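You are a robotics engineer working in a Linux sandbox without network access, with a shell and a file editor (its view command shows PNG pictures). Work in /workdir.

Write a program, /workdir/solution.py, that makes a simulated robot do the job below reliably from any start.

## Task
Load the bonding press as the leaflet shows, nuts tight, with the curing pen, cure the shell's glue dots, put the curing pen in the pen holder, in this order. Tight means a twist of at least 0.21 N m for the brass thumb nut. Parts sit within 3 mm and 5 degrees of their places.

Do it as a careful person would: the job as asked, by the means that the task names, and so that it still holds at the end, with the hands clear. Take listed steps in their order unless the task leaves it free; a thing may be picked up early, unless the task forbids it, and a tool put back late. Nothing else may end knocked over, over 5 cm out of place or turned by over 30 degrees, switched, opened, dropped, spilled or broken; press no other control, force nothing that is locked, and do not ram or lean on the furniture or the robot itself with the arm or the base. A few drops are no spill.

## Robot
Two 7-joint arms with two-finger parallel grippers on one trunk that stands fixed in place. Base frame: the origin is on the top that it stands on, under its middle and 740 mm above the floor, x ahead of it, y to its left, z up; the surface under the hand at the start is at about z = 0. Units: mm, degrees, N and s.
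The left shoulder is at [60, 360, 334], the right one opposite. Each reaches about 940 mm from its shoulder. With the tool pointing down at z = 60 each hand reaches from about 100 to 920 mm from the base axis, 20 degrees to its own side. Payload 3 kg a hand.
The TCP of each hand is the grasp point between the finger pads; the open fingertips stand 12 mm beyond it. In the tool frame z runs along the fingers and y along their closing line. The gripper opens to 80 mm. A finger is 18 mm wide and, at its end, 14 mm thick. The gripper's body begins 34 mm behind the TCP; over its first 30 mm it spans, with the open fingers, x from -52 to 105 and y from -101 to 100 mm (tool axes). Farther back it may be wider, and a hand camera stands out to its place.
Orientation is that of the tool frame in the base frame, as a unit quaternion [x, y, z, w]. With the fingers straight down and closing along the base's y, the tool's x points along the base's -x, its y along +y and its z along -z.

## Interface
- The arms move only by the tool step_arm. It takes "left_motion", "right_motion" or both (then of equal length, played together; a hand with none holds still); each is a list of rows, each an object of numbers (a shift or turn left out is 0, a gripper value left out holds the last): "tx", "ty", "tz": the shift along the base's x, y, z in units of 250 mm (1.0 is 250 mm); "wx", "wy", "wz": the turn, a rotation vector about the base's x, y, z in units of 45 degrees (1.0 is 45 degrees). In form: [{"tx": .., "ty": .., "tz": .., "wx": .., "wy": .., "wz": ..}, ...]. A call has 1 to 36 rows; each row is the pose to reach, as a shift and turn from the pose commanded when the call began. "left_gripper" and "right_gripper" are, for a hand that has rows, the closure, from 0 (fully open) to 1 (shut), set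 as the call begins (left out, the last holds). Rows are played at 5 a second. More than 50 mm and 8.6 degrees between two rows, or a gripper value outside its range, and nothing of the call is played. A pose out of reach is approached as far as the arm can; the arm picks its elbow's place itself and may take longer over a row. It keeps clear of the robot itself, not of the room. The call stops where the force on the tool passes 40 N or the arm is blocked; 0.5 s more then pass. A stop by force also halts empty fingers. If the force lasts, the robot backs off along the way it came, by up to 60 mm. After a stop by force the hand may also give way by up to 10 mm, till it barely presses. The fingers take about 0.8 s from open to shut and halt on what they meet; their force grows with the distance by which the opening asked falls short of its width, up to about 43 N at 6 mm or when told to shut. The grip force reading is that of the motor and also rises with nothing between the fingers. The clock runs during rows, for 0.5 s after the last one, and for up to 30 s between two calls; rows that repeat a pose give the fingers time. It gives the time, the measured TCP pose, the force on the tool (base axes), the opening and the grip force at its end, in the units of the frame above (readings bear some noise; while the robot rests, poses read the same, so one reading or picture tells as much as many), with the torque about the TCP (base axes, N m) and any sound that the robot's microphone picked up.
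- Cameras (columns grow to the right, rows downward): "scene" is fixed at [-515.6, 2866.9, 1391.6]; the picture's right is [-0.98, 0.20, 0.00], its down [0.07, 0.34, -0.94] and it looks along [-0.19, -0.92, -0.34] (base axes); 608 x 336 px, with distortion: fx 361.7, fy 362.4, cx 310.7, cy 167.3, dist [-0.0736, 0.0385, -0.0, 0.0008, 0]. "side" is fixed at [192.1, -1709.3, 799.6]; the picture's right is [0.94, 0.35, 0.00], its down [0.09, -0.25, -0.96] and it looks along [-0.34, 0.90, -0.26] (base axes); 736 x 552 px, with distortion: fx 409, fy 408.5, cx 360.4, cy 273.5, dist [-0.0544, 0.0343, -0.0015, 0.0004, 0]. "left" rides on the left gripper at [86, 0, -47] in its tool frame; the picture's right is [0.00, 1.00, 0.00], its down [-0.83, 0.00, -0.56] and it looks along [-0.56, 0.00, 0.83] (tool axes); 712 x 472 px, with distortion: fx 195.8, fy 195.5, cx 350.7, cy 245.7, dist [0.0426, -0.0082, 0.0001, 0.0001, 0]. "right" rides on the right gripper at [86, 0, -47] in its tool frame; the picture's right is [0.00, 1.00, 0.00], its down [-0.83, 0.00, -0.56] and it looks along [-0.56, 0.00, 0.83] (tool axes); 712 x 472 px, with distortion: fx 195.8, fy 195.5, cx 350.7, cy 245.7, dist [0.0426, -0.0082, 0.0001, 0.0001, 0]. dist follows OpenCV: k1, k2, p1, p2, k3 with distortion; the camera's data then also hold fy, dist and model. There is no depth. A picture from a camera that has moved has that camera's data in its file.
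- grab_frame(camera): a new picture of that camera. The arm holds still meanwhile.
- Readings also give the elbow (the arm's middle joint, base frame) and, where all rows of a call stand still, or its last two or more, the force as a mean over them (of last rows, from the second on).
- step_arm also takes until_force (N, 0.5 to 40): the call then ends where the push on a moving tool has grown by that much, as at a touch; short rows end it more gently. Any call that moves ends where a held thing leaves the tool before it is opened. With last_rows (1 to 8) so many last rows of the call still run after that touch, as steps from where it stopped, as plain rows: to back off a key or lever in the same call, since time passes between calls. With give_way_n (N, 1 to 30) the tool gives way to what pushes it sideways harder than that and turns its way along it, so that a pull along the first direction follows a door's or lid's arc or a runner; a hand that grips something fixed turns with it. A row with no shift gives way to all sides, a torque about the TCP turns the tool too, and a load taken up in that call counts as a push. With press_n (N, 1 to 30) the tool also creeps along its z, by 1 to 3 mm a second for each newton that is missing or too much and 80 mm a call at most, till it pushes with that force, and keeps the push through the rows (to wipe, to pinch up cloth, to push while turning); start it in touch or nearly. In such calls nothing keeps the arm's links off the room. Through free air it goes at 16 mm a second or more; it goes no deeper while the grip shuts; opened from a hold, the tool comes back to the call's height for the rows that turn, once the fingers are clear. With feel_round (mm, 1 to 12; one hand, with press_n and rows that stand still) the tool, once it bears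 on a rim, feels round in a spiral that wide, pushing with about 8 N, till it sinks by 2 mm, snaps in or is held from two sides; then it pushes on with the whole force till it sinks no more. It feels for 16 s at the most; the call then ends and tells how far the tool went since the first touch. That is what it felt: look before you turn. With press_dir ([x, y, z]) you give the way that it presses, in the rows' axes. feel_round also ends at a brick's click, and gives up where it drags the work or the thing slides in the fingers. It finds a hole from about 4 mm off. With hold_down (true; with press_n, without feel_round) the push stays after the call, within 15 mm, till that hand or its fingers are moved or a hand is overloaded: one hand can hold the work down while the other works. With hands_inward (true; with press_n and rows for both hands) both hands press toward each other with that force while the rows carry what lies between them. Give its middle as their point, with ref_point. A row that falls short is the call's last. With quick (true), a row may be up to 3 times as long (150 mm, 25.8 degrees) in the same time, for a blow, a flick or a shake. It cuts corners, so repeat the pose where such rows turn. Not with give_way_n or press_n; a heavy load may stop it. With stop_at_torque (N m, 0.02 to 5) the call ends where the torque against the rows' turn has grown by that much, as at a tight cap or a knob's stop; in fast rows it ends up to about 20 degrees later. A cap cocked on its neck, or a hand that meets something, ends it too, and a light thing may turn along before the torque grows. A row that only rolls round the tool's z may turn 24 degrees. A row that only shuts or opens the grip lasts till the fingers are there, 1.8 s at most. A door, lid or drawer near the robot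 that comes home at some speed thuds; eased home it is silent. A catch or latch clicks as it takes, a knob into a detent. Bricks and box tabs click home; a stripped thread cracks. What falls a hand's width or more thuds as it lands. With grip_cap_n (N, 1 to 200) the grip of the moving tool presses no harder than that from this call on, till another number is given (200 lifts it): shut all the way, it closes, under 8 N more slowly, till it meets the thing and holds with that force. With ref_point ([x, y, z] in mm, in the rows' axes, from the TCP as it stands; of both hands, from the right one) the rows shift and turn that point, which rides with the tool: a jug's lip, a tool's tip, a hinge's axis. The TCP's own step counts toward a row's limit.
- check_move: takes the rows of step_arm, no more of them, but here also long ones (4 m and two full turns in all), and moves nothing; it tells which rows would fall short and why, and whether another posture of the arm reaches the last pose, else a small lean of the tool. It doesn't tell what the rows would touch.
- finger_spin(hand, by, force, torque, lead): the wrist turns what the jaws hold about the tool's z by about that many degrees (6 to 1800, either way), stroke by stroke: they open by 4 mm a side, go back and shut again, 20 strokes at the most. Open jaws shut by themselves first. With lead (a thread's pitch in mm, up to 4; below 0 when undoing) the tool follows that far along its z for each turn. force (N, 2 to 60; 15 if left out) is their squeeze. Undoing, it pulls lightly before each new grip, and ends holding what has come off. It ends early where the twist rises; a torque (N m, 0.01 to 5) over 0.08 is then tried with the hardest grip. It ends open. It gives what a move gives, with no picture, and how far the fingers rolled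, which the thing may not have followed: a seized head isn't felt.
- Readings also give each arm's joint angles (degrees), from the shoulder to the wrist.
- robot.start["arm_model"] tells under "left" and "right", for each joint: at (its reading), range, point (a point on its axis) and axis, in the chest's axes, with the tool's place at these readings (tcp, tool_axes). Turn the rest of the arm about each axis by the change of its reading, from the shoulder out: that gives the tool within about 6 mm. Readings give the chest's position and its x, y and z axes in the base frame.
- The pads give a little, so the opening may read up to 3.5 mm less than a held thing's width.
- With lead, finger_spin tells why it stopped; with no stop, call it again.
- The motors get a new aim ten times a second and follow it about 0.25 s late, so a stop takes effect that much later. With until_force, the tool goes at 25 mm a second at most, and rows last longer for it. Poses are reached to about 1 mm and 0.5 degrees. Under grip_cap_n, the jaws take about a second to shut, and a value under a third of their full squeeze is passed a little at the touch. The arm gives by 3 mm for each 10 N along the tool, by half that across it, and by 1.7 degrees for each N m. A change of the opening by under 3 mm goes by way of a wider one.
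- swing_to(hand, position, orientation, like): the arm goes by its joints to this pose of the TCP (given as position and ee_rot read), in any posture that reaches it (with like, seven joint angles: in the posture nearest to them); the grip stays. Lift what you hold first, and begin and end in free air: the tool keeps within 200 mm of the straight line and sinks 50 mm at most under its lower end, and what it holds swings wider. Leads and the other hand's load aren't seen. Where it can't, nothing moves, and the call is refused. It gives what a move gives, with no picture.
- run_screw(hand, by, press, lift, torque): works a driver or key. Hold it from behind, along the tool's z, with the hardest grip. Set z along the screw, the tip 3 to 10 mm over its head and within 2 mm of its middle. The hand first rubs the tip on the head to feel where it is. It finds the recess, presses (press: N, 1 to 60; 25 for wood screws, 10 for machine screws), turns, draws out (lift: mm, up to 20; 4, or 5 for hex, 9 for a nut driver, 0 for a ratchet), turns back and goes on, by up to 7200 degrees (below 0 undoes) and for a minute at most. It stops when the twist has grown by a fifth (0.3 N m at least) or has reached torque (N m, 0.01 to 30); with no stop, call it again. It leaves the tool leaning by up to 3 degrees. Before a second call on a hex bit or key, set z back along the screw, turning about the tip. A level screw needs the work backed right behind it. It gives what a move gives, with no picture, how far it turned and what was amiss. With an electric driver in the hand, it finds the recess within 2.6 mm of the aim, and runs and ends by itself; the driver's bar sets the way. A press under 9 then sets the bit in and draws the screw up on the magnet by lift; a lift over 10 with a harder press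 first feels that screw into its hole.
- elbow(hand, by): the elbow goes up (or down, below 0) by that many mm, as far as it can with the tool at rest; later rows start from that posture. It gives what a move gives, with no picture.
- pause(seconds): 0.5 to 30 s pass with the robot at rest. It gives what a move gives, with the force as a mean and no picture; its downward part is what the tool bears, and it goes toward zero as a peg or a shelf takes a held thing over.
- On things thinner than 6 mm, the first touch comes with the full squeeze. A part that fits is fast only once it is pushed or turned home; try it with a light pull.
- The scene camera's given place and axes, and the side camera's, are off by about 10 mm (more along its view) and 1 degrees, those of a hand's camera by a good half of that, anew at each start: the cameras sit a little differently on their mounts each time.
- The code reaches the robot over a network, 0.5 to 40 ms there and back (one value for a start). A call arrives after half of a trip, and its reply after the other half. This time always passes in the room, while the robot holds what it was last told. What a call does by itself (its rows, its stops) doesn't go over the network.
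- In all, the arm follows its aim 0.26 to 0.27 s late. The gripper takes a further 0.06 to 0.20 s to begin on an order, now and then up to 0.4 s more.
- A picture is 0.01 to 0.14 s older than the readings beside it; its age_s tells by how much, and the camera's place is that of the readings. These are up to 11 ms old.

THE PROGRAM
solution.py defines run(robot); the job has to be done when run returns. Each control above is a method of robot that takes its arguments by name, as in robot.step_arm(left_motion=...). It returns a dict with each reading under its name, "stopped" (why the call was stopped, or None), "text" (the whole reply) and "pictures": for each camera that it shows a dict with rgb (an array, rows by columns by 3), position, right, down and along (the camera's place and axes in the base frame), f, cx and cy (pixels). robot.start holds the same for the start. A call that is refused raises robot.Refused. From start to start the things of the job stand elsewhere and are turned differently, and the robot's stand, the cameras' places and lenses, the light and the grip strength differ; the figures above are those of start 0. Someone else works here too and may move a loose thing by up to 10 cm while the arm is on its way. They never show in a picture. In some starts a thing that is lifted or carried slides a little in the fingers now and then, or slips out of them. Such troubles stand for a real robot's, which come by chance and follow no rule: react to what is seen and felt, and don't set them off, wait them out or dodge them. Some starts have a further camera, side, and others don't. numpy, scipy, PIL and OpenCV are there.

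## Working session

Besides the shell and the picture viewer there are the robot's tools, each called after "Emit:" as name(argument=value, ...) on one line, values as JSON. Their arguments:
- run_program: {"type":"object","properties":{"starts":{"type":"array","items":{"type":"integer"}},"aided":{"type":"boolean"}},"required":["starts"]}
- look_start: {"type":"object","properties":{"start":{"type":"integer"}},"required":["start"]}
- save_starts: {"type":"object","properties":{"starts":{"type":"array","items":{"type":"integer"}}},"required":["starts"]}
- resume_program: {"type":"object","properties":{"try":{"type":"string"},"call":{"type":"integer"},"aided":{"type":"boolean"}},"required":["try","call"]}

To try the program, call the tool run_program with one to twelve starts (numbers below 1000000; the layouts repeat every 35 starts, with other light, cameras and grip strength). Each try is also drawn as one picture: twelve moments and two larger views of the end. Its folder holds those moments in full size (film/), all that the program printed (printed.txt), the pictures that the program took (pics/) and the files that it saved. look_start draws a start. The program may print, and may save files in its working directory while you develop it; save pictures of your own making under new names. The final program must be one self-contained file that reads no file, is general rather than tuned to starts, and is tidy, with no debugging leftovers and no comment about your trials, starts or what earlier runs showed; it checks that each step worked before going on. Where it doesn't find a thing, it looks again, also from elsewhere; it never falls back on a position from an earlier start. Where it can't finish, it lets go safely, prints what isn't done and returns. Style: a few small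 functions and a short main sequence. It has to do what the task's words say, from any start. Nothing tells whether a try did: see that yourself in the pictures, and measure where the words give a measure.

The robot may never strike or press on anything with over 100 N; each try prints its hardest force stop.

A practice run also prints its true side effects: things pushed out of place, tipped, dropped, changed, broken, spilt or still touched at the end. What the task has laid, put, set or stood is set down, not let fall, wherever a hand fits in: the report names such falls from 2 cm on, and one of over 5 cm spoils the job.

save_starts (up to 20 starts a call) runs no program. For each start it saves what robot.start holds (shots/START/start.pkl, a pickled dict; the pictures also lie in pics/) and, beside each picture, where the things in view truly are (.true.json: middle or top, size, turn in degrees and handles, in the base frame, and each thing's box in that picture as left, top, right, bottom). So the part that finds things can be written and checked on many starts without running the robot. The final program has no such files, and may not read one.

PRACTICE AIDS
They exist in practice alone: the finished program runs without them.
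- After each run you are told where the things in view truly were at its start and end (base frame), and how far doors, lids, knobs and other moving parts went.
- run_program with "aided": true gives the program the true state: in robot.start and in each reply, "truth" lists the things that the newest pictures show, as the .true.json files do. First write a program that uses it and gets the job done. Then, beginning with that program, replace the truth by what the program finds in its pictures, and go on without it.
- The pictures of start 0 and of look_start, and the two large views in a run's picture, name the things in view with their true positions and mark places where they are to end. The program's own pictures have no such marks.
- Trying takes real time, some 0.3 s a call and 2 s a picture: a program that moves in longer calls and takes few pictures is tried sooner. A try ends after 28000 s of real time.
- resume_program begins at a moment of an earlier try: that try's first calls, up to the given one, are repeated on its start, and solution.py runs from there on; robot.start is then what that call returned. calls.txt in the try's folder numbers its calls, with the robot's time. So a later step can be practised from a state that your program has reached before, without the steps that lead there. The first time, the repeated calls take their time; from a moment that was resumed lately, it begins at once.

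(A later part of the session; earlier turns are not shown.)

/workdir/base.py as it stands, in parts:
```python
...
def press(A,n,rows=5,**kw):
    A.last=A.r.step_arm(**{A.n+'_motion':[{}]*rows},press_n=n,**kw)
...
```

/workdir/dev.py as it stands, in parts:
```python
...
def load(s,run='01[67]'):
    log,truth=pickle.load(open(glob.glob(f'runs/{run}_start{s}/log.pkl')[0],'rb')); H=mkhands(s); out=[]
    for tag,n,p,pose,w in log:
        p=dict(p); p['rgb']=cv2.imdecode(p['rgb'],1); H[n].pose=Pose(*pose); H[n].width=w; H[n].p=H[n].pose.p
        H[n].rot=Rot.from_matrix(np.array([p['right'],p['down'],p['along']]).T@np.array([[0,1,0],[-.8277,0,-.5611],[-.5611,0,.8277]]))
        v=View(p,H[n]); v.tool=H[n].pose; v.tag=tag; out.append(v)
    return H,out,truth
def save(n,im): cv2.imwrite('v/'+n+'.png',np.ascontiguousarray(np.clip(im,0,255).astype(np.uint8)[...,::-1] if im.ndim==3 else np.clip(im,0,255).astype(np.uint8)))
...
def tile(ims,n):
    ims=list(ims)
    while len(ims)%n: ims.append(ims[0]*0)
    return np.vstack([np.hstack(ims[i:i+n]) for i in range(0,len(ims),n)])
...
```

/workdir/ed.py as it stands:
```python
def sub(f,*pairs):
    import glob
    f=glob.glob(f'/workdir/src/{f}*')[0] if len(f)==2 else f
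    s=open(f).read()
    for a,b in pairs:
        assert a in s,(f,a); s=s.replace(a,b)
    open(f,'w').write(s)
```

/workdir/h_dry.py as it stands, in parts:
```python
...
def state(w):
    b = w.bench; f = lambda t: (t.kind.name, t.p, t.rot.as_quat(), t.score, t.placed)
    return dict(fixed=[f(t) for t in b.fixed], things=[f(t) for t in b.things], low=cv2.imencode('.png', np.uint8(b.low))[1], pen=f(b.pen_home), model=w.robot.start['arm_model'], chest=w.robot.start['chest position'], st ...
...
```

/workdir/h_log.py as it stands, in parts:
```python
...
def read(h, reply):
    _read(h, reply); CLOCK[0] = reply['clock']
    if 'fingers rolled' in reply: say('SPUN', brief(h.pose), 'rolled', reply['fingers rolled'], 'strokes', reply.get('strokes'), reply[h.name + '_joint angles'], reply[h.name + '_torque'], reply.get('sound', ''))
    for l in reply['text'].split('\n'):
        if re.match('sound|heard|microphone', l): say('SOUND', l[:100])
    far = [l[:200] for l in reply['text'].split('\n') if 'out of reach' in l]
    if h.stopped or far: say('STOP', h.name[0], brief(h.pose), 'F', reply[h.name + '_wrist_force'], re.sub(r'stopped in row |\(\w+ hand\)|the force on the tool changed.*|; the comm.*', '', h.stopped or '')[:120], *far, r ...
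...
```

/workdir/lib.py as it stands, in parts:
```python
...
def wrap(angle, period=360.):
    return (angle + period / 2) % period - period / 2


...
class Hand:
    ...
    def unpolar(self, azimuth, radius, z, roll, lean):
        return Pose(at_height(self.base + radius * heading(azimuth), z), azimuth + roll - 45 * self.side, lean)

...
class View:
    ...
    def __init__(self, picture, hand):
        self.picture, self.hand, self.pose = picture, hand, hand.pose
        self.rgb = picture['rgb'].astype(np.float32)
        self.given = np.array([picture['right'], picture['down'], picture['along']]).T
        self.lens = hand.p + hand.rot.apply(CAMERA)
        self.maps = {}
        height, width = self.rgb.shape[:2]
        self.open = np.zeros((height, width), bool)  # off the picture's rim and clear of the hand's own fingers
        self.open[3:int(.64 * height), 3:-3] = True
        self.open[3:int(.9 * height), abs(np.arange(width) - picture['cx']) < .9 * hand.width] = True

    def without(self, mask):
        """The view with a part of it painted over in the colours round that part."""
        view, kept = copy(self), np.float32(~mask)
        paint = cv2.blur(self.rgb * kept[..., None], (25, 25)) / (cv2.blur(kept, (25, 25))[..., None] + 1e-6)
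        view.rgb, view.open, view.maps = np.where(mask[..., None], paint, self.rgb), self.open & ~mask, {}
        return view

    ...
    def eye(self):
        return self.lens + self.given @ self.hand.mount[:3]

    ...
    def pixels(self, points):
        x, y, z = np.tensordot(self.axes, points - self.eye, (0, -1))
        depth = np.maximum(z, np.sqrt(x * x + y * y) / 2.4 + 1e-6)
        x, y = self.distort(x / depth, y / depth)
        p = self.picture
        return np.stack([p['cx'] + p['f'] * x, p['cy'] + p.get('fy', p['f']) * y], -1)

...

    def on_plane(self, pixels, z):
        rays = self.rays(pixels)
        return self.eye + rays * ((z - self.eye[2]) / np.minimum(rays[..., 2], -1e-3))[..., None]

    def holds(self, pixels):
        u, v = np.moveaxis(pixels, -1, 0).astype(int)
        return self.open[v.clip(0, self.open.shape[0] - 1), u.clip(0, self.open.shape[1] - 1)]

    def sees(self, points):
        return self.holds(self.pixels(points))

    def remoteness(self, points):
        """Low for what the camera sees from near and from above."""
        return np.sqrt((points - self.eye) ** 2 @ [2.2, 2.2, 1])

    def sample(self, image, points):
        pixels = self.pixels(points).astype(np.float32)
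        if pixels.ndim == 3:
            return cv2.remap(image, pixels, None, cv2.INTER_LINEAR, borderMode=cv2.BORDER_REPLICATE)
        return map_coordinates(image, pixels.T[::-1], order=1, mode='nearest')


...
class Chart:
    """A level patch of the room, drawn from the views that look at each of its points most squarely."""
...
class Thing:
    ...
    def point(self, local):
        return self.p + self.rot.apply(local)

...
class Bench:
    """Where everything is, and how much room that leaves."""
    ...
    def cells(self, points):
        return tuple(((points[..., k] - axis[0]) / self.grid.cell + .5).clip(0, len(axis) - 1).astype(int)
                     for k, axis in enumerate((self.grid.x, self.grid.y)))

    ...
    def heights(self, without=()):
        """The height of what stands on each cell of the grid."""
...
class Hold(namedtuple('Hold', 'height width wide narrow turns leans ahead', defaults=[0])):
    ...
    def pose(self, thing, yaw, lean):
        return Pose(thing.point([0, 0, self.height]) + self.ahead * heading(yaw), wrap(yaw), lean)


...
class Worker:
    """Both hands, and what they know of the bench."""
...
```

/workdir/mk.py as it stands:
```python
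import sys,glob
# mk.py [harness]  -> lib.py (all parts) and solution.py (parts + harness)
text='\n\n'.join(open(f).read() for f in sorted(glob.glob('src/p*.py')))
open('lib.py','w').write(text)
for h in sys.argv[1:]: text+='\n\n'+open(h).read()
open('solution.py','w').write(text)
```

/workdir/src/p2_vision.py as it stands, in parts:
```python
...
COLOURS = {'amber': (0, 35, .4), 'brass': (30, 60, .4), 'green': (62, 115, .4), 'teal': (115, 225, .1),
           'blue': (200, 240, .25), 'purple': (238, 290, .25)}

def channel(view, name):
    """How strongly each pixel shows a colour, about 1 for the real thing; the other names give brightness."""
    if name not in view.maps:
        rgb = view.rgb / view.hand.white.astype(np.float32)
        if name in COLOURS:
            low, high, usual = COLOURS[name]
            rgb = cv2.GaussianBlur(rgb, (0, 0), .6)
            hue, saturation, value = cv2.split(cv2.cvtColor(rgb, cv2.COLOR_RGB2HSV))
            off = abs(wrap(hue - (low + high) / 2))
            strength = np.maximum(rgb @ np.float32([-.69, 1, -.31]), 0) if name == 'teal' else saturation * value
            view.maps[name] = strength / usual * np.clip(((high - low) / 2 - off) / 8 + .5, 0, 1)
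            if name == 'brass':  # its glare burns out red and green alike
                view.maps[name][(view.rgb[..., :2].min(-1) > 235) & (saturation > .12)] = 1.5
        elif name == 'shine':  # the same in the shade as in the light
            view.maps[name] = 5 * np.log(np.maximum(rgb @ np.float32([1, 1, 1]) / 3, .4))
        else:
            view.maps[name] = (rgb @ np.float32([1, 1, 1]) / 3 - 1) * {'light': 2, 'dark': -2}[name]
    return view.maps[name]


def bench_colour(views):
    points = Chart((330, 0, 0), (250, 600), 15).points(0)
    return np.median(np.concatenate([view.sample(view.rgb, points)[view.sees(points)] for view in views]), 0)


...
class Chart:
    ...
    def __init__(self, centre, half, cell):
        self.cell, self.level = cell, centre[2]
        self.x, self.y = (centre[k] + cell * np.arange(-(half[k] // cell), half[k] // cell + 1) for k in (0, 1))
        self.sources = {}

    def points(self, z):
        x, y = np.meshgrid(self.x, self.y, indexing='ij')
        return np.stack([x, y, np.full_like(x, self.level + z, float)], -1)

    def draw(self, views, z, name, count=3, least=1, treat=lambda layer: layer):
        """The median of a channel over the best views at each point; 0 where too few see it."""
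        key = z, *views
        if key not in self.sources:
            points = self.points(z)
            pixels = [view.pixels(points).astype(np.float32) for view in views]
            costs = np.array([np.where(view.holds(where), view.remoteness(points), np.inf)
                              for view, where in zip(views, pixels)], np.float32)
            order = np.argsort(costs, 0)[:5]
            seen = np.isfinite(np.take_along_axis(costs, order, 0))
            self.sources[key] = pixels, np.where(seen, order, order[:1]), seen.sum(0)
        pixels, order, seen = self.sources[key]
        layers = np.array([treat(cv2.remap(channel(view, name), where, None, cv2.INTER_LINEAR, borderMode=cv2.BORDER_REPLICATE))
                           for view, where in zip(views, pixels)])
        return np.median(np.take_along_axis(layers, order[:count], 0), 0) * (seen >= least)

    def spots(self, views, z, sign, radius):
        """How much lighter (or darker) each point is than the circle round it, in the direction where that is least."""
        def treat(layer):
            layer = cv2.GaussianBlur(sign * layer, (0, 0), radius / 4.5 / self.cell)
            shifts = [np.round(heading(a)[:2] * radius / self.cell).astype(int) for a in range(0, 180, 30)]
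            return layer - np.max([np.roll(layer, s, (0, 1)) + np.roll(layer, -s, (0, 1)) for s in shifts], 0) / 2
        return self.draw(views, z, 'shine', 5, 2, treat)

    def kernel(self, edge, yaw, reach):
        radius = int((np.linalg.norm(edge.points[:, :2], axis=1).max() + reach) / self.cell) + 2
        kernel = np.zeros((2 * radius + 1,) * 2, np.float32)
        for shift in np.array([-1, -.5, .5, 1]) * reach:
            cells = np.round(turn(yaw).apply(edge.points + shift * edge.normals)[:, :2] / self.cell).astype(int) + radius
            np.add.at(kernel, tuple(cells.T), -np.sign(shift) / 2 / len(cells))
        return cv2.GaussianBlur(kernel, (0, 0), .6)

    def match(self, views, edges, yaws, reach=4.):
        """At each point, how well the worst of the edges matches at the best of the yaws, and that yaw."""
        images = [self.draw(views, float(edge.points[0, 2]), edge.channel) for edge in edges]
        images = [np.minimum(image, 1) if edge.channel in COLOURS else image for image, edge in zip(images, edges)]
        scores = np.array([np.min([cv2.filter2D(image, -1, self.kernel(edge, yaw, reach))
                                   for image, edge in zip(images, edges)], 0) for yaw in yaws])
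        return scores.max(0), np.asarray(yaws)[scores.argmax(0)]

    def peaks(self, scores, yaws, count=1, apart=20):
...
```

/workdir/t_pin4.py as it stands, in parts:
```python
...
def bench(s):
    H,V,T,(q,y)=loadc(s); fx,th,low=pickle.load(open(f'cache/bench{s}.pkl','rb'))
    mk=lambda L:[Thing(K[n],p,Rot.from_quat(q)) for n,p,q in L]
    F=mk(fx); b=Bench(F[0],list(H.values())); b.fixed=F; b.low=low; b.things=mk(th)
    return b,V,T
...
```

```bash
cd /workdir && python -u - <<'E'
from ed import sub
sub('p1',("""        self.rgb = picture['rgb'].astype(np.float32)
""","""        self.rgb = picture['rgb']
"""),("""        self.maps = {}
""",""),
("""        view.rgb, view.open, view.maps = np.where(mask[..., None], paint, self.rgb), self.open & ~mask, {}
""","""        view.rgb, view.open = np.where(mask[..., None], np.uint8(paint + .5), self.rgb), self.open & ~mask
"""),
("""    def holds(self, pixels):
        u, v = np.moveaxis(pixels, -1, 0).astype(int)
        return self.open[v.clip(0, self.open.shape[0] - 1), u.clip(0, self.open.shape[1] - 1)]

    def sees(self, points):
        return self.holds(self.pixels(points))
""","""    def sees(self, points):
        u, v = np.moveaxis(self.pixels(points), -1, 0).astype(int)
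        return self.open[v.clip(0, self.open.shape[0] - 1), u.clip(0, self.open.shape[1] - 1)]
"""),
("""    def on_plane(self, pixels, z):
        rays = self.rays(pixels)
        return self.eye + rays * ((z - self.eye[2]) / np.minimum(rays[..., 2], -1e-3))[..., None]

""",""))
s=open('src/p2_vision.py').read()
a=s.index('def channel('); b=s.index('def bench_colour')
s=s[:a]+'''@lru_cache(maxsize=30)
def channel(view, name):
    """How strongly each pixel shows a colour, about 1 for the real thing; the other names give brightness."""
    rgb = view.rgb / np.float32(view.hand.white)
    if name not in COLOURS:
        grey = rgb @ np.float32([1, 1, 1]) / 3
        if name == 'shine':  # the same in the shade as in the light
            return 5 * np.log(np.maximum(grey, .4))
        return (grey - 1) * {'light': 2, 'dark': -2}[name]
    low, high, usual = COLOURS[name]
    rgb = cv2.GaussianBlur(rgb, (0, 0), .6)
    hue, saturation, value = cv2.split(cv2.cvtColor(rgb, cv2.COLOR_RGB2HSV))
    strength = np.maximum(rgb @ np.float32([-.69, 1, -.31]), 0) if name == 'teal' else saturation * value
    strength *= np.clip(((high - low) / 2 - abs(wrap(hue - (low + high) / 2))) / 8 + .5, 0, 1) / usual
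    if name == 'brass':  # its glare burns out red and green alike
        strength[(np.minimum(view.rgb[..., 0], view.rgb[..., 1]) > 235) & (saturation > .12)] = 1.5
    return strength


'''+s[b:]
a=s.index('        self.sources = {}'); b=s.index('    def spots(')
s=s[:a]+'''
    def points(self, z):
        x, y = np.meshgrid(self.x, self.y, indexing='ij')
        return np.stack([x, y, np.full_like(x, self.level + z, float)], -1)

    def lookup(self, view, z):
        """The column, row and remoteness of each point in a view, filled in from every eighth point."""
        x, y = np.meshgrid(*(axis[0] + 8 * self.cell * np.arange(len(axis) // 8 + 2) for axis in (self.x, self.y)), indexing='ij')
        points = np.stack([x, y, np.full_like(x, self.level + z, float)], -1)
        coarse = np.float32(np.dstack([view.pixels(points), view.remoteness(points)]))
        return cv2.split(cv2.warpAffine(coarse, np.eye(2, 3) * 8, (len(self.y), len(self.x))))

    def draw(self, views, z, name, count=3, least=1, treat=lambda layer: layer):
        """The median of a channel over the best views at each point; 0 where too few see it."""
        costs = np.full((count, len(self.x), len(self.y)), np.inf, np.float32)
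        layers = np.zeros_like(costs)
        for view in views:
            u, v, cost = self.lookup(view, z)
            layer = treat(cv2.remap(channel(view, name), u, v, cv2.INTER_LINEAR, borderMode=cv2.BORDER_REPLICATE))
            cost[cv2.remap(np.uint8(view.open), u, v, cv2.INTER_NEAREST) == 0] = np.inf
            for k in range(count):  # sorts it in among the best so far
                better = cost < costs[k]
                costs[k], cost = np.minimum(cost, costs[k]), np.maximum(cost, costs[k])
                layers[k], layer = np.where(better, layer, layers[k]), np.where(better, layers[k], layer)
        seen = np.isfinite(costs)
        return np.median(np.where(seen, layers, layers[0]), 0) * seen[least - 1]

'''+s[b:]
s=s.replace('''        scores = np.array([np.min([cv2.filter2D(image, -1, self.kernel(edge, yaw, reach))
                                   for image, edge in zip(images, edges)], 0) for yaw in yaws])
        return scores.max(0), np.asarray(yaws)[scores.argmax(0)]
''','''        best, best_yaws = np.full_like(images[0], -9), np.zeros_like(images[0])
        for yaw in yaws:
            scores = np.min([cv2.filter2D(image, -1, self.kernel(edge, yaw, reach)) for image, edge in zip(images, edges)], 0)
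            best_yaws[scores > best] = yaw
            best = np.maximum(best, scores)
        return best, best_yaws
''')
open('src/p2_vision.py','w').write(s)
sub('p6',("view.sample(view.rgb, points)","view.sample(np.float32(view.rgb), points)"))
E
grep -n "on_plane\|\.holds(\|\.maps\b" src/*.py; python mk.py h_log.py h_dry.py; python t_mem.py
```

```text
src/p4_plan.py:35:        self.maps = [cv2.dilate(heights, cv2.getStructuringElement(cv2.MORPH_ELLIPSE, (m + 1, m + 1))) for m in self.MARGINS]
src/p4_plan.py:44:        for margin, heights in zip(self.MARGINS[::-1], self.maps[::-1]):
src/p4_plan.py:159:        start = least = room.maps[1][bench.cells(outline)].sum()
src/p4_plan.py:161:            touching = room.maps[1][bench.cells(outline + length * way)].sum()
src/p4_plan.py:200:    blocked = Room(bench, [thing]).maps[3] > 0
py (10, 10)
imports (91, 91)
views (131, 134)
press (158, 158) 0.540076732635498
cal (170, 170) 1.670456886291504
True
stock (245, 256) 26.76683473587036
curing pen [ 390.16 -420.23    6.  ] 0.0 0.75 0.0
pressure plate [ 306.87 -259.43    0.  ] 145.8 0.47 0.59
shell [428.29 -12.23   0.  ] -1.3 0.62 0.64
display [182.29 227.77   0.  ] 138.7 0.56 0.73
thumb nut [ 454.04 -286.35    0.  ] 0.0 0.72 0.73
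thumb nut [ 485.54 -207.85    0.  ] 0.0 0.69 0.73
glass [422.79 202.52   9.38] 89.0 0.49 0.57
locating pin [392.54 115.77   0.  ] 0.0 0.96 0.89
locating pin [407.91 349.52   0.  ] 0.0 0.93 0.89
locating pin [459.79  61.15   0.  ] 0.0 0.92 0.89
locating pin [175.79  68.9    0.  ] 0.0 0.66 0.87
spot (260, 274) 10.093059778213501
```

```bash
cd /workdir && python -m cProfile -s tottime t_mem.py | grep -A22 "Ordered by" | cut -c1-130; python -c "import cv2;print(cv2.getNumThreads())"
```

```text
   Ordered by: internal time

   ncalls  tottime  percall  cumtime  percall filename:lineno(function)
      727    8.283    0.011    8.283    0.011 {filter2D}
     2156    2.100    0.001    7.856    0.004 lib.py:352(contrast)
    10554    1.970    0.000    1.983    0.000 lib.py:226(distort)
     9882    1.902    0.000    5.292    0.001 lib.py:232(pixels)
      152    1.723    0.011    7.232    0.048 lib.py:407(draw)
       84    1.712    0.020    4.164    0.050 lib.py:700(unknown_part)
     5824    1.416    0.000    1.416    0.000 {remap}
      230    1.288    0.006    2.509    0.011 lib.py:269(channel)
       84    0.984    0.012    1.331    0.016 lib.py:211(without)
     9882    0.727    0.000    0.916    0.000 numeric.py:1002(tensordot)
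    10961    0.696    0.000    0.696    0.000 {method 'reduce' of 'numpy.ufunc' objects}
      464    0.626    0.001    0.626    0.001 {warpAffine}
      562    0.572    0.001    0.572    0.001 {split}
       98    0.566    0.006    0.566    0.006 lib.py:37(wrap)
      909    0.435    0.000    0.435    0.000 {GaussianBlur}
    11821    0.428    0.000    0.451    0.000 shape_base.py:380(stack)
    10821    0.399    0.000    0.643    0.000 lib.py:682(<genexpr>)
      172    0.385    0.002    8.666    0.050 lib.py:363(fit)
      168    0.341    0.002    0.341    0.002 {blur}
       76    0.323    0.004   14.347    0.189 lib.py:438(match)
2
```

```bash
cd /workdir && cat >> dev.py <<'E'

ALLK={k.name:k for k in vars(sys.modules['lib']).values() if isinstance(k,Kind)}
def loadstate(run):
    S=pickle.load(open(glob.glob(f'runs/{run}/state.pkl')[0],'rb'))
    class Rb: pass
    rb=Rb(); rb.start=S['start']; w=Worker(rb); mk=lambda f:Thing(ALLK[f[0]],f[1],Rot.from_quat(f[2]),f[3],placed=f[4])
    b=w.bench=Bench(mk(S['fixed'][0]),w.hands); b.fixed=[mk(f) for f in S['fixed']]; b.things=[mk(f) for f in S['things']]; b.low=np.float32(cv2.imdecode(S['low'],0)); b.pen_home=mk(S['pen'])
    for h in w.hands:
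        h.pose=h.unpolar(60*h.side,420,380,45*h.side,0); h.p=h.pose.p; h.rot=h.pose.rot; h.parked=True
    return w
def plan_view(b,c=None,half=(330,560),k=1.5):
    c=b.press.p if c is None else c
    ch=Chart((c[0],c[1],0),half,2/k); h=b.heights()[b.cells(ch.points(0))]
    im=cv2.applyColorMap(np.uint8(np.sqrt(np.minimum(h,200)/200)*255),cv2.COLORMAP_JET)[...,::-1].copy(); im[h==0]=230
    return im[::-1,::-1]
E
python -u - <<'E'
from dev import *
w=loadstate('030_start18'); save('a',plan_view(w.bench,(250,80),(330,500)))
C=pickle.load(open('runs/030_start18/checks.pkl','rb'))
import re
from collections import Counter
c=Counter(re.sub(r'-?[\d.]+','#',t)[:230] for n,j,P,t in C)
for t,k in c.most_common(8): print(k,repr(t))
print(w.bench.press.p)
E
./lg 030_start18 "load\|choose <display" | head -24
```

```text
48 'every row is in reach'
5 "left hand would fall short: row # (row #: the arm would meet the robot's body; short by # mm and # degrees; another posture of the arm reaches the last pose)"
4 'right hand would fall short: row #, #, # (row #: the arm would meet the other arm; short by # mm and # degrees; no clear posture reaches the last pose from here; it does with the tool turned by [#, #, #] degrees about the base axe'
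4 'right hand would fall short: row #, #, #, # (row #: the arm would meet the other arm; short by # mm and # degrees; no clear posture reaches the last pose from here; it does with the tool turned by [#, #, #] degrees about the base '
4 'right hand would fall short: row #, #, #, #, #, #, #, #, #, #, #, #, #, #, #, # (row #: joint #, # at its end (# is at the shoulder); short by # mm and # degrees; no clear posture reaches the last pose from here; it does with the '
2 "right hand would fall short: row #, #, #, #, # (row #: the arm would meet the robot's body; short by # mm and # degrees; no clear posture reaches the last pose from here; it does with the tool turned by [#, #, #] degrees about the"
2 "right hand would fall short: row #, #, #, #, #, #, # (row #: the arm would meet the robot's body; short by # mm and # degrees; no clear posture reaches the last pose from here; it does with the tool turned by [#, #, #] degrees abo"
2 'right hand would fall short: row #, #, #, #, #, #, #, #, #, #, #, #, #, #, #, #, # (row #: joint #, # at its end (# is at the shoulder); short by # mm and # degrees; no clear posture reaches the last pose from here; it does with t'
[275.22  49.67   0.  ]
  178 choose <display [219.1 186.    0. ] y31.0 s0.59 m0.74> [<display [275.2  49.7  67. ] y89.9>] [ ]
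  178 choose <display [219.1 186.    0. ] y31.0 s0.59 m0.74> [<display [420.  144.8   0. ] y45.0>] [   ]
  178 slide <display [219.1 186.    0. ] y31.0 s0.59 m0.74> [170.   0.   0.]
  178  -> False 
  178 slide <display [219.1 186.    0. ] y31.0 s0.59 m0.74> [-137.9 -115.7    0. ]
  178  -> False 
  178 slide <glass [460.7 265.5   9.2] y108.1 t9.7 s0.52 m0.61> [-38.3 -32.1   0. ]
  178  -> True 
  178 choose <glass [422.4 233.4   0. ] y108.1 s0.52 m0.61> [<glass [275.2  49.7  77. ] y89.9>] [ ]
  178  -> [l w76 (422.4,233.4,12.8 y-72 l0)->(275.2,49.7,89.8 y-90 l-0)] 
  178 choose <plate [ 317.  -220.8    0. ] y22.0 s0.47 m0.57> [<plate [275.2  49.7  81. ] y89.9>] []
  178  -> [l w52 (317.0,-220.8,38.0 y-113 l0)->(275.2,49.7,119.0 y-90 l-0)] 
  178 choose <nut [371.7 -79.2   0. ] s0.75 m0.77> [<nut [275.3 127.7 106. ]>] [ ]
  178  -> [r w46 (371.7,-79.2,16.0 y105 l0)->(275.3,127.7,122.0 y90 l-0)] 
  178 choose <nut [157.5 -76.2   0. ] s0.65 m0.72> [<nut [275.1 -28.3 106. ]>] [ ]
  178  -> [l w46 (157.5,-76.2,16.0 y-105 l0)->(275.1,-28.3,122.0 y-90 l-0)] 
  178 choose <nut [275.3 127.7 106. ]> [<nut [275.3 127.7 106. ]>] [ ]
  178  -> [r w46 (275.3,127.7,122.0 y105 l0)->(275.3,127.7,122.0 y90 l-0)] 
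  178 choose <nut [275.1 -28.3 106. ]> [<nut [275.1 -28.3 106. ]>] [ ]
  178  -> [r w46 (275.1,-28.3,122.0 y105 l0)->(275.1,-28.3,122.0 y90 l-0)] 
  178 choose <pen [ 390.  -320.2    6. ] s0.73 m0.00> [<pen [256.3  94.7 108.7]>] []
  178  -> [l w40 (390.0,-320.2,117.0 y-90 l0)->(256.3,94.7,219.7 y-90 l-0)] 
  178 tight:pin out:display FAIL <display [219.1 186.    0. ] y31.0 s0.59 m0.74> out:glass
  178 END 1100
```

View /workdir/v/a.png

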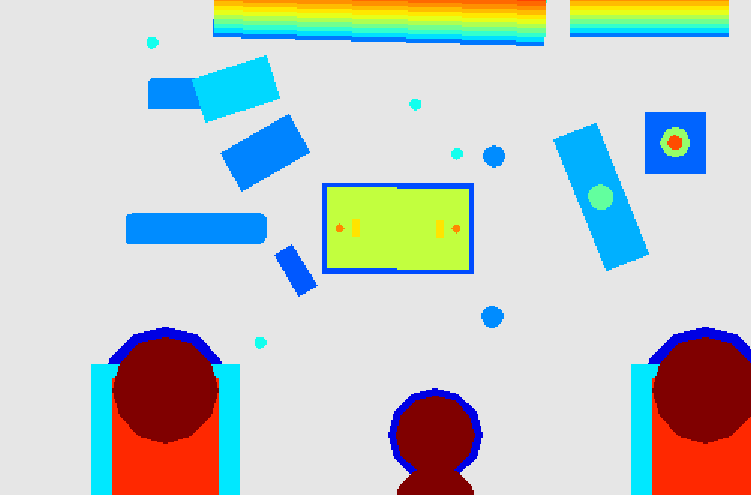

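Emit:
run_program(starts=[4,32,16,19,21,22,23,24,25,26], aided=true)

```text
start 4: the program ran to its end; ended at 148 s after 136 calls; force stops 0; side effects: none; picture: runs/031_start4/film.png
truly, at the start (base frame, mm): locating pin middle [314.0, 59.0, 16.0], turned 78.0 degrees; locating pin middle [354.0, 55.0, 16.0], turned -117.0 degrees; grey cover shell middle [294.0, 218.0, 7.0], turned -136.0 degrees; green display middle [8.0, 241.0, 5.0], turned -119.0 degrees; cover glass middle [360.0, 335.0, 16.0], turned -75.0 degrees; black pressure plate middle [189.0, -153.0, 23.0], turned -112.0 degrees; brass thumb nut middle [378.0, -218.0, 7.0], turned 66.0 degrees; brass thumb nut middle [313.0, -73.0, 7.0], turned 154.0 degrees; curing pen middle [290.0, -320.0, 67.0], turned -90.0 degrees; pen holder top [290.0, -320.0, 6.0], turned -90.0 degrees; leaflet middle [536.0, 36.0, 133.0], turned -96.0 degrees
truly, at the end (base frame, mm): locating pin middle [314.0, 59.0, 16.0], turned 78.0 degrees; locating pin middle [354.0, 55.0, 16.0], turned -117.0 degrees; locating pin middle [286.0, 299.0, 16.0], turned -158.0 degrees; locating pin middle [349.0, 93.0, 16.0], turned 68.0 degrees; grey cover shell middle [294.0, 218.0, 7.0], turned -136.0 degrees; green display middle [8.0, 241.0, 5.0], turned -119.0 degrees; cover glass middle [360.0, 335.0, 16.0], turned -75.0 degrees; black pressure plate middle [189.0, -153.0, 23.0], turned -112.0 degrees; brass thumb nut middle [378.0, -218.0, 7.0], turned 66.0 degrees; brass thumb nut middle [313.0, -73.0, 7.0], turned 154.0 degrees; curing pen middle [290.0, -320.0, 67.0], turned -90.0 degrees; pen holder top [290.0, -320.0, 6.0], turned -90.0 degrees
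out:pin out:shell out:display FAIL <display [  8.6 240.1   0. ] y61.5 s0.70 m0.79> out:glass FAIL <glass [359.7 334.4  12.9] y104.3 t0.9 s0.55 m0.60> 75

start 32: the program ran to its end; ended at 174 s after 407 calls; force stops 0; side effects: none; picture: runs/031_start32/film.png
truly, at the start (base frame, mm): locating pin middle [376.0, 51.0, 16.0], turned -106.0 degrees; locating pin middle [484.0, 122.0, 16.0], turned 7.0 degrees; locating pin middle [211.0, -161.0, 16.0], turned 114.0 degrees; grey cover shell middle [93.0, 132.0, 7.0], turned -142.0 degrees; green display middle [430.0, -240.0, 5.0], turned -27.0 degrees; cover glass middle [524.0, 35.0, 2.0], turned -95.0 degrees; black pressure plate middle [249.0, -527.0, 23.0], turned 64.0 degrees; brass thumb nut middle [403.0, -480.0, 7.0], turned -24.0 degrees; brass thumb nut middle [412.0, -337.0, 7.0], turned -20.0 degrees; curing pen middle [390.0, -620.0, 67.0], turned -90.0 degrees; pen holder top [390.0, -620.0, 6.0], turned -90.0 degrees; leaflet middle [621.0, -279.0, 133.0], turned -85.0 degrees
truly, at the end (base frame, mm): locating pin middle [376.0, 51.0, 16.0], turned -106.0 degrees; locating pin middle [484.0, 122.0, 16.0], turned 7.0 degrees; locating pin middle [217.0, 38.0, 7.0], turned 91.0 degrees; locating pin middle [211.0, -161.0, 16.0], turned 114.0 degrees; grey cover shell middle [93.0, 132.0, 7.0], turned -142.0 degrees; green display middle [430.0, -240.0, 5.0], turned -27.0 degrees; cover glass middle [524.0, 35.0, 2.0], turned -95.0 degrees; black pressure plate middle [249.0, -527.0, 23.0], turned 64.0 degrees; brass thumb nut middle [403.0, -480.0, 7.0], turned -24.0 degrees; brass thumb nut middle [412.0, -337.0, 7.0], turned -20.0 degrees; curing pen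 middle [390.0, -620.0, 67.0], turned -90.0 degrees; pen holder top [390.0, -620.0, 6.0], turned -90.0 degrees
lying out:pin FAIL <pin [ 209.7 -161.5    0. ] s0.68 m0.34> out:shell out:shell out:shell out:display out:glass out:plate out:nut out:nut out:nut out:nut out:nut out:nut FAIL <nut [520. 145.   0.]> FAIL turn FAIL pen aim 341

start 16: the program ran to its end; ended at 139 s after 182 calls; force stops 0; side effects: none; picture: runs/031_start16/film.png
truly, at the start (base frame, mm): locating pin middle [171.0, -4.0, 16.0], turned -82.0 degrees; locating pin middle [495.0, -227.0, 16.0], turned -79.0 degrees; grey cover shell middle [140.0, -87.0, 7.0], turned 6.0 degrees; green display middle [113.0, 178.0, 5.0], turned -119.0 degrees; cover glass middle [480.0, 118.0, 14.0], turned -102.0 degrees; black pressure plate middle [379.0, -317.0, 23.0], turned 98.0 degrees; brass thumb nut middle [312.0, -607.0, 7.0], turned 48.0 degrees; brass thumb nut middle [466.0, -110.0, 7.0], turned 162.0 degrees; curing pen middle [390.0, -520.0, 67.0], turned -90.0 degrees; pen holder top [390.0, -520.0, 6.0], turned -90.0 degrees; leaflet middle [657.0, -186.0, 133.0], turned -92.0 degrees
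truly, at the end (base frame, mm): locating pin middle [171.0, -4.0, 16.0], turned -82.0 degrees; locating pin middle [184.0, 79.0, 16.0], turned -87.0 degrees; locating pin middle [283.0, 291.0, 16.0], turned -31.0 degrees; locating pin middle [495.0, -227.0, 16.0], turned -79.0 degrees; grey cover shell middle [140.0, -87.0, 7.0], turned 6.0 degrees; green display middle [113.0, 178.0, 5.0], turned -119.0 degrees; cover glass middle [480.0, 118.0, 14.0], turned -102.0 degrees; black pressure plate middle [379.0, -317.0, 23.0], turned 98.0 degrees; brass thumb nut middle [312.0, -607.0, 7.0], turned 48.0 degrees; brass thumb nut middle [466.0, -110.0, 7.0], turned 162.0 degrees; curing pen middle [390.0, -520.0, 67.0], turned -90.0 degrees; pen holder top [390.0, -520.0, 6.0], turned -90.0 degrees
out:display out:glass out:nut FAIL pen aim FAIL pen aim 122

start 19: the program ran to its end; ended at 161 s after 154 calls; force stops 0; side effects: none; picture: runs/031_start19/film.png
truly, at the start (base frame, mm): locating pin middle [552.0, 130.0, 16.0], turned 111.0 degrees; locating pin middle [188.0, -303.0, 16.0], turned -25.0 degrees; grey cover shell middle [348.0, -130.0, 7.0], turned 102.0 degrees; cover glass middle [386.0, 183.0, 16.0], turned -112.0 degrees; black pressure plate middle [252.0, -413.0, 23.0], turned -92.0 degrees; brass thumb nut middle [271.0, -284.0, 7.0], turned 8.0 degrees; brass thumb nut middle [406.0, -323.0, 7.0], turned 173.0 degrees; curing pen middle [340.0, -470.0, 67.0], turned -90.0 degrees; pen holder top [340.0, -470.0, 6.0], turned -90.0 degrees; leaflet middle [559.0, -137.0, 133.0], turned -91.0 degrees
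truly, at the end (base frame, mm): locating pin middle [160.0, 189.0, 16.0], turned 76.0 degrees; locating pin middle [214.0, 13.0, 16.0], turned 145.0 degrees; locating pin middle [188.0, -303.0, 16.0], turned -25.0 degrees; grey cover shell middle [348.0, -130.0, 7.0], turned 102.0 degrees; green display middle [36.0, 197.0, 5.0], turned -9.0 degrees; cover glass middle [386.0, 183.0, 16.0], turned -112.0 degrees; black pressure plate middle [252.0, -413.0, 23.0], turned -92.0 degrees; brass thumb nut middle [271.0, -284.0, 7.0], turned 8.0 degrees; brass thumb nut middle [406.0, -323.0, 7.0], turned 173.0 degrees; curing pen middle [340.0, -470.0, 67.0], turned -90.0 degrees; pen holder top [340.0, -470.0, 6.0], turned -90.0 degrees
out:pin FAIL <pin [214.3  13.4   0. ] s0.87 m0.81> out:pin FAIL <pin [ 188.2 -303.1    0. ] s0.67 m0.89> tight:pin out:shell out:display FAIL <display [ 36.3 197.2   0. ] y170.5 s0.60 m0.74> out:glass out:glass out:glass out:glass FAIL <glass [313.  231.3   0. ] y68.4 s0.55 m0.65> out:plate out:nut 94

start 21: the program ran to its end; ended at 214 s after 218 calls; force stops 0; side effects: none; picture: runs/031_start21/film.png
truly, at the start (base frame, mm): locating pin middle [397.0, 101.0, 16.0], turned -2.0 degrees; locating pin middle [513.0, 445.0, 16.0], turned -56.0 degrees; locating pin middle [383.0, 148.0, 16.0], turned -5.0 degrees; grey cover shell middle [328.0, 18.0, 7.0], turned 98.0 degrees; green display middle [169.0, 241.0, 5.0], turned -23.0 degrees; cover glass middle [325.0, 421.0, 2.0], turned -100.0 degrees; black pressure plate middle [414.0, -39.0, 23.0], turned 92.0 degrees; brass thumb nut middle [233.0, -252.0, 7.0], turned 76.0 degrees; brass thumb nut middle [84.0, -168.0, 7.0], turned -86.0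 degrees; curing pen middle [340.0, -270.0, 67.0], turned -90.0 degrees; pen holder top [340.0, -270.0, 6.0], turned -90.0 degrees; leaflet middle [564.0, 120.0, 133.0], turned -90.0 degrees
truly, at the end (base frame, mm): locating pin middle [397.0, 101.0, 16.0], turned -2.0 degrees; locating pin middle [105.0, -46.0, 16.0], turned -30.0 degrees; locating pin middle [513.0, 445.0, 16.0], turned -56.0 degrees; locating pin middle [383.0, 148.0, 16.0], turned -5.0 degrees; grey cover shell middle [328.0, 18.0, 7.0], turned 98.0 degrees; green display middle [169.0, 241.0, 5.0], turned -23.0 degrees; cover glass middle [325.0, 421.0, 2.0], turned -100.0 degrees; black pressure plate middle [414.0, -39.0, 23.0], turned 92.0 degrees; brass thumb nut middle [233.0, -252.0, 7.0], turned 76.0 degrees; brass thumb nut middle [84.0, -168.0, 7.0], turned -86.0 degrees; curing pen middle [340.0, -270.0, 67.0], turned -90.0 degrees; pen holder top [340.0, -270.0, 6.0], turned -90.0 degrees; green valve middle [335.0, -970.0, 24.0], turned -90.0 degrees; throttle plate middle [240.0, -970.0, 6.0], turned -90.0 degrees
out:shell out:display FAIL <display [168.4 240.8   0. ] y156.7 s0.57 m0.74> out:glass FAIL <glass [325.3 421.2   1.1] y79.8 t0.6 s0.42 m0.55> out:nut 130

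start 22: the program ran to its end; ended at 155 s after 218 calls; force stops 0; side effects: none; picture: runs/031_start22/film.png
truly, at the start (base frame, mm): locating pin middle [580.0, 169.0, 16.0], turned -27.0 degrees; locating pin middle [371.0, -296.0, 16.0], turned 122.0 degrees; grey cover shell middle [419.0, -13.0, 7.0], turned 157.0 degrees; green display middle [88.0, -54.0, 5.0], turned 126.0 degrees; cover glass middle [420.0, 166.0, 11.0], turned -86.0 degrees; black pressure plate middle [211.0, -358.0, 23.0], turned 134.0 degrees; brass thumb nut middle [370.0, -349.0, 7.0], turned 102.0 degrees; brass thumb nut middle [494.0, -364.0, 7.0], turned 98.0 degrees; curing pen middle [390.0, -520.0, 67.0], turned -90.0 degrees; pen holder top [390.0, -520.0, 6.0], turned -90.0 degrees; leaflet middle [650.0, -189.0, 133.0], turned -92.0 degrees
truly, at the end (base frame, mm): locating pin middle [173.0, 208.0, 16.0], turned -43.0 degrees; locating pin middle [580.0, 169.0, 16.0], turned -27.0 degrees; locating pin middle [371.0, -296.0, 16.0], turned 122.0 degrees; locating pin middle [214.0, 231.0, 16.0], turned -140.0 degrees; grey cover shell middle [419.0, -13.0, 7.0], turned 157.0 degrees; green display middle [88.0, -54.0, 5.0], turned 126.0 degrees; cover glass middle [420.0, 166.0, 11.0], turned -86.0 degrees; black pressure plate middle [211.0, -358.0, 23.0], turned 134.0 degrees; brass thumb nut middle [370.0, -349.0, 7.0], turned 102.0 degrees; brass thumb nut middle [494.0, -364.0, 7.0], turned 98.0 degrees; curing pen middle [390.0, -520.0, 67.0], turned -90.0 degrees; pen holder top [390.0, -520.0, 6.0], turned -90.0 degrees
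out:display out:glass out:plate out:nut out:nut FAIL pen aim FAIL pen aim 158

start 23: the program ran to its end; ended at 145 s after 172 calls; force stops 0; side effects: none; picture: runs/031_start23/film.png
truly, at the start (base frame, mm): grey cover shell middle [438.0, -82.0, 7.0], turned 3.0 degrees; green display middle [289.0, 318.0, 5.0], turned 86.0 degrees; cover glass middle [392.0, 172.0, 2.0], turned -70.0 degrees; black pressure plate middle [211.0, -450.0, 23.0], turned 15.0 degrees; brass thumb nut middle [367.0, -347.0, 7.0], turned -130.0 degrees; brass thumb nut middle [394.0, -262.0, 7.0], turned -119.0 degrees; curing pen middle [390.0, -520.0, 67.0], turned -90.0 degrees; pen holder top [390.0, -520.0, 6.0], turned -90.0 degrees; leaflet middle [625.0, -124.0, 133.0], turned -94.0 degrees
truly, at the end (base frame, mm): locating pin middle [201.0, 169.0, 16.0], turned 23.0 degrees; locating pin middle [84.0, -115.0, 16.0], turned 152.0 degrees; locating pin middle [290.0, -2.0, 16.0], turned -159.0 degrees; locating pin middle [186.0, 116.0, 16.0], turned -130.0 degrees; grey cover shell middle [438.0, -82.0, 7.0], turned 3.0 degrees; green display middle [289.0, 318.0, 5.0], turned 86.0 degrees; cover glass middle [392.0, 172.0, 2.0], turned -70.0 degrees; black pressure plate middle [211.0, -450.0, 23.0], turned 15.0 degrees; brass thumb nut middle [367.0, -347.0, 7.0], turned -130.0 degrees; brass thumb nut middle [394.0, -262.0, 7.0], turned -119.0 degrees; curing pen middle [390.0, -520.0, 67.0], turned -90.0 degrees; pen holder top [390.0, -520.0, 6.0], turned -90.0 degrees
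out:display out:glass out:plate out:nut FAIL pen aim FAIL pen aim 111

start 24: the program ran to its end; ended at 137 s after 112 calls; force stops 0; side effects: none; picture: runs/031_start24/film.png
truly, at the start (base frame, mm): locating pin middle [250.0, 6.0, 16.0], turned 161.0 degrees; locating pin middle [429.0, 219.0, 16.0], turned 66.0 degrees; locating pin middle [415.0, 272.0, 16.0], turned 154.0 degrees; grey cover shell middle [426.0, -26.0, 7.0], turned -119.0 degrees; green display middle [356.0, 143.0, 5.0], turned -27.0 degrees; cover glass middle [470.0, 141.0, 16.0], turned -90.0 degrees; black pressure plate middle [215.0, -540.0, 23.0], turned 42.0 degrees; brass thumb nut middle [427.0, -217.0, 7.0], turned 105.0 degrees; brass thumb nut middle [373.0, -124.0, 7.0], turned -24.0 degrees; curing pen middle [390.0, -520.0, 67.0], turned -90.0 degrees; pen holder top [390.0, -520.0, 6.0], turned -90.0 degrees; leaflet middle [631.0, -148.0, 133.0], turned -84.0 degrees
truly, at the end (base frame, mm): locating pin middle [206.0, -83.0, 16.0], turned 113.0 degrees; locating pin middle [250.0, 6.0, 16.0], turned 161.0 degrees; locating pin middle [429.0, 219.0, 16.0], turned 66.0 degrees; locating pin middle [415.0, 272.0, 16.0], turned 154.0 degrees; grey cover shell middle [426.0, -26.0, 7.0], turned -119.0 degrees; green display middle [356.0, 143.0, 5.0], turned -27.0 degrees; cover glass middle [470.0, 141.0, 16.0], turned -90.0 degrees; black pressure plate middle [215.0, -540.0, 23.0], turned 42.0 degrees; brass thumb nut middle [427.0, -217.0, 7.0], turned 105.0 degrees; brass thumb nut middle [373.0, -124.0, 7.0], turned -24.0 degrees; curing pen middle [390.0, -520.0, 67.0], turned -90.0 degrees; pen holder top [390.0, -520.0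, 6.0], turned -90.0 degrees
out:pin FAIL <pin [205.2 -82.9   0. ] s0.94 m0.86> out:nut FAIL pen aim FAIL pen aim 52

start 25: the program ran to its end; ended at 145 s after 211 calls; force stops 0; side effects: none; picture: runs/031_start25/film.png
truly, at the start (base frame, mm): locating pin middle [371.0, 336.0, 16.0], turned 169.0 degrees; locating pin middle [219.0, 461.0, 16.0], turned -35.0 degrees; grey cover shell middle [452.0, 103.0, 7.0], turned -99.0 degrees; green display middle [374.0, 517.0, 5.0], turned 113.0 degrees; cover glass middle [471.0, 425.0, 16.0], turned -90.0 degrees; black pressure plate middle [216.0, -214.0, 23.0], turned -13.0 degrees; brass thumb nut middle [366.0, -117.0, 7.0], turned 121.0 degrees; brass thumb nut middle [470.0, -20.0, 7.0], turned 156.0 degrees; curing pen middle [390.0, -220.0, 67.0], turned -90.0 degrees; pen holder top [390.0, -220.0, 6.0], turned -90.0 degrees; leaflet middle [625.0, 179.0, 133.0], turned -93.0 degrees
truly, at the end (base frame, mm): locating pin middle [97.0, 213.0, 16.0], turned -40.0 degrees; locating pin middle [85.0, 155.0, 16.0], turned -63.0 degrees; locating pin middle [371.0, 336.0, 16.0], turned 169.0 degrees; locating pin middle [219.0, 461.0, 16.0], turned -35.0 degrees; grey cover shell middle [452.0, 103.0, 7.0], turned -99.0 degrees; green display middle [374.0, 517.0, 5.0], turned 113.0 degrees; cover glass middle [471.0, 425.0, 16.0], turned -90.0 degrees; black pressure plate middle [216.0, -214.0, 23.0], turned -13.0 degrees; brass thumb nut middle [366.0, -117.0, 7.0], turned 121.0 degrees; brass thumb nut middle [470.0, -20.0, 7.0], turned 156.0 degrees; curing pen middle [390.0, -220.0, 67.0], turned -90.0 degrees; pen holder top [390.0, -220.0, 6.0], turned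 -90.0 degrees; throttle plate middle [290.0, -920.0, 6.0], turned -90.0 degrees; green valve middle [385.0, -920.0, 24.0], turned -90.0 degrees; throttle plate middle [290.0, -975.0, 6.0], turned -90.0 degrees
out:pin FAIL <pin [ 97.7 212.9   0. ] s0.36 m0.47> out:pin out:shell out:display out:glass 151

start 26: the program ran to its end; ended at 130 s after 136 calls; force stops 0; side effects: none; picture: runs/031_start26/film.png
truly, at the start (base frame, mm): locating pin middle [490.0, 0.0, 16.0], turned -137.0 degrees; locating pin middle [381.0, 260.0, 16.0], turned 90.0 degrees; grey cover shell middle [576.0, 313.0, 7.0], turned 90.0 degrees; green display middle [110.0, 55.0, 5.0], turned -140.0 degrees; cover glass middle [455.0, 280.0, 16.0], turned -90.0 degrees; black pressure plate middle [279.0, -236.0, 23.0], turned 177.0 degrees; curing pen middle [390.0, -370.0, 67.0], turned -90.0 degrees; pen holder top [390.0, -370.0, 6.0], turned -90.0 degrees; leaflet middle [635.0, -28.0, 133.0], turned -83.0 degrees
truly, at the end (base frame, mm): locating pin middle [318.0, 317.0, 16.0], turned -112.0 degrees; locating pin middle [490.0, 0.0, 16.0], turned -137.0 degrees; locating pin middle [381.0, 260.0, 16.0], turned 90.0 degrees; locating pin middle [214.0, 323.0, 16.0], turned 26.0 degrees; grey cover shell middle [576.0, 313.0, 7.0], turned 90.0 degrees; green display middle [110.0, 55.0, 5.0], turned -140.0 degrees; cover glass middle [455.0, 280.0, 16.0], turned -90.0 degrees; black pressure plate middle [279.0, -236.0, 23.0], turned 177.0 degrees; brass thumb nut middle [317.0, -338.0, 7.0], turned 129.0 degrees; brass thumb nut middle [184.0, -160.0, 7.0], turned 144.0 degrees; curing pen middle [390.0, -370.0, 67.0], turned -90.0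 degrees; pen holder top [390.0, -370.0, 6.0], turned -90.0 degrees
out:display out:display 77
```

```bash
cd /workdir && python -u - <<'E'
from dev import *
ims=[]
F={4:[(8.6,240),(360,334)],32:[(210,-161)],19:[(214,13),(188,-303),(36,197),(386,183)],21:[(168,241),(325,421)],24:[(205,-83)],25:[(98,213)]}
for s,ps in F.items():
    w=loadstate(f'031_start{s}'); print(s,w.bench.press.p,[h.base for h in w.hands])
    im=np.ascontiguousarray(plan_view(w.bench,(270,0),(330,640),1.))
    for x,y in ps: cv2.circle(im,(int((640-y)/2),int((600-x)/2)),14,(255,0,255),1)
    cv2.putText(im,str(s),(5,20),0,.7,(0,0,0),2); ims.append(im)
save('a',tile(ims,2))
E
```

```text
4 [174.8   49.98   0.  ] [array([ 60., 360., 334.]), array([  60., -360.,  334.])]
32 [ 274.74 -250.01    0.  ] [array([ 60. , 360. , 334.1]), array([  60. , -360. ,  334.1])]
19 [225.08 -99.89   0.  ] [array([ 60. , 360. , 334.1]), array([  60. , -360. ,  334.1])]
21 [225.03 100.21   0.  ] [array([ 60. , 360. , 333.9]), array([  60. , -360. ,  333.9])]
24 [ 275.34 -149.85    0.  ] [array([ 60. , 360. , 333.9]), array([  60. , -360. ,  333.9])]
25 [275.35 150.19   0.  ] [array([ 60. , 360. , 333.9]), array([  60. , -360. ,  333.9])]
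```

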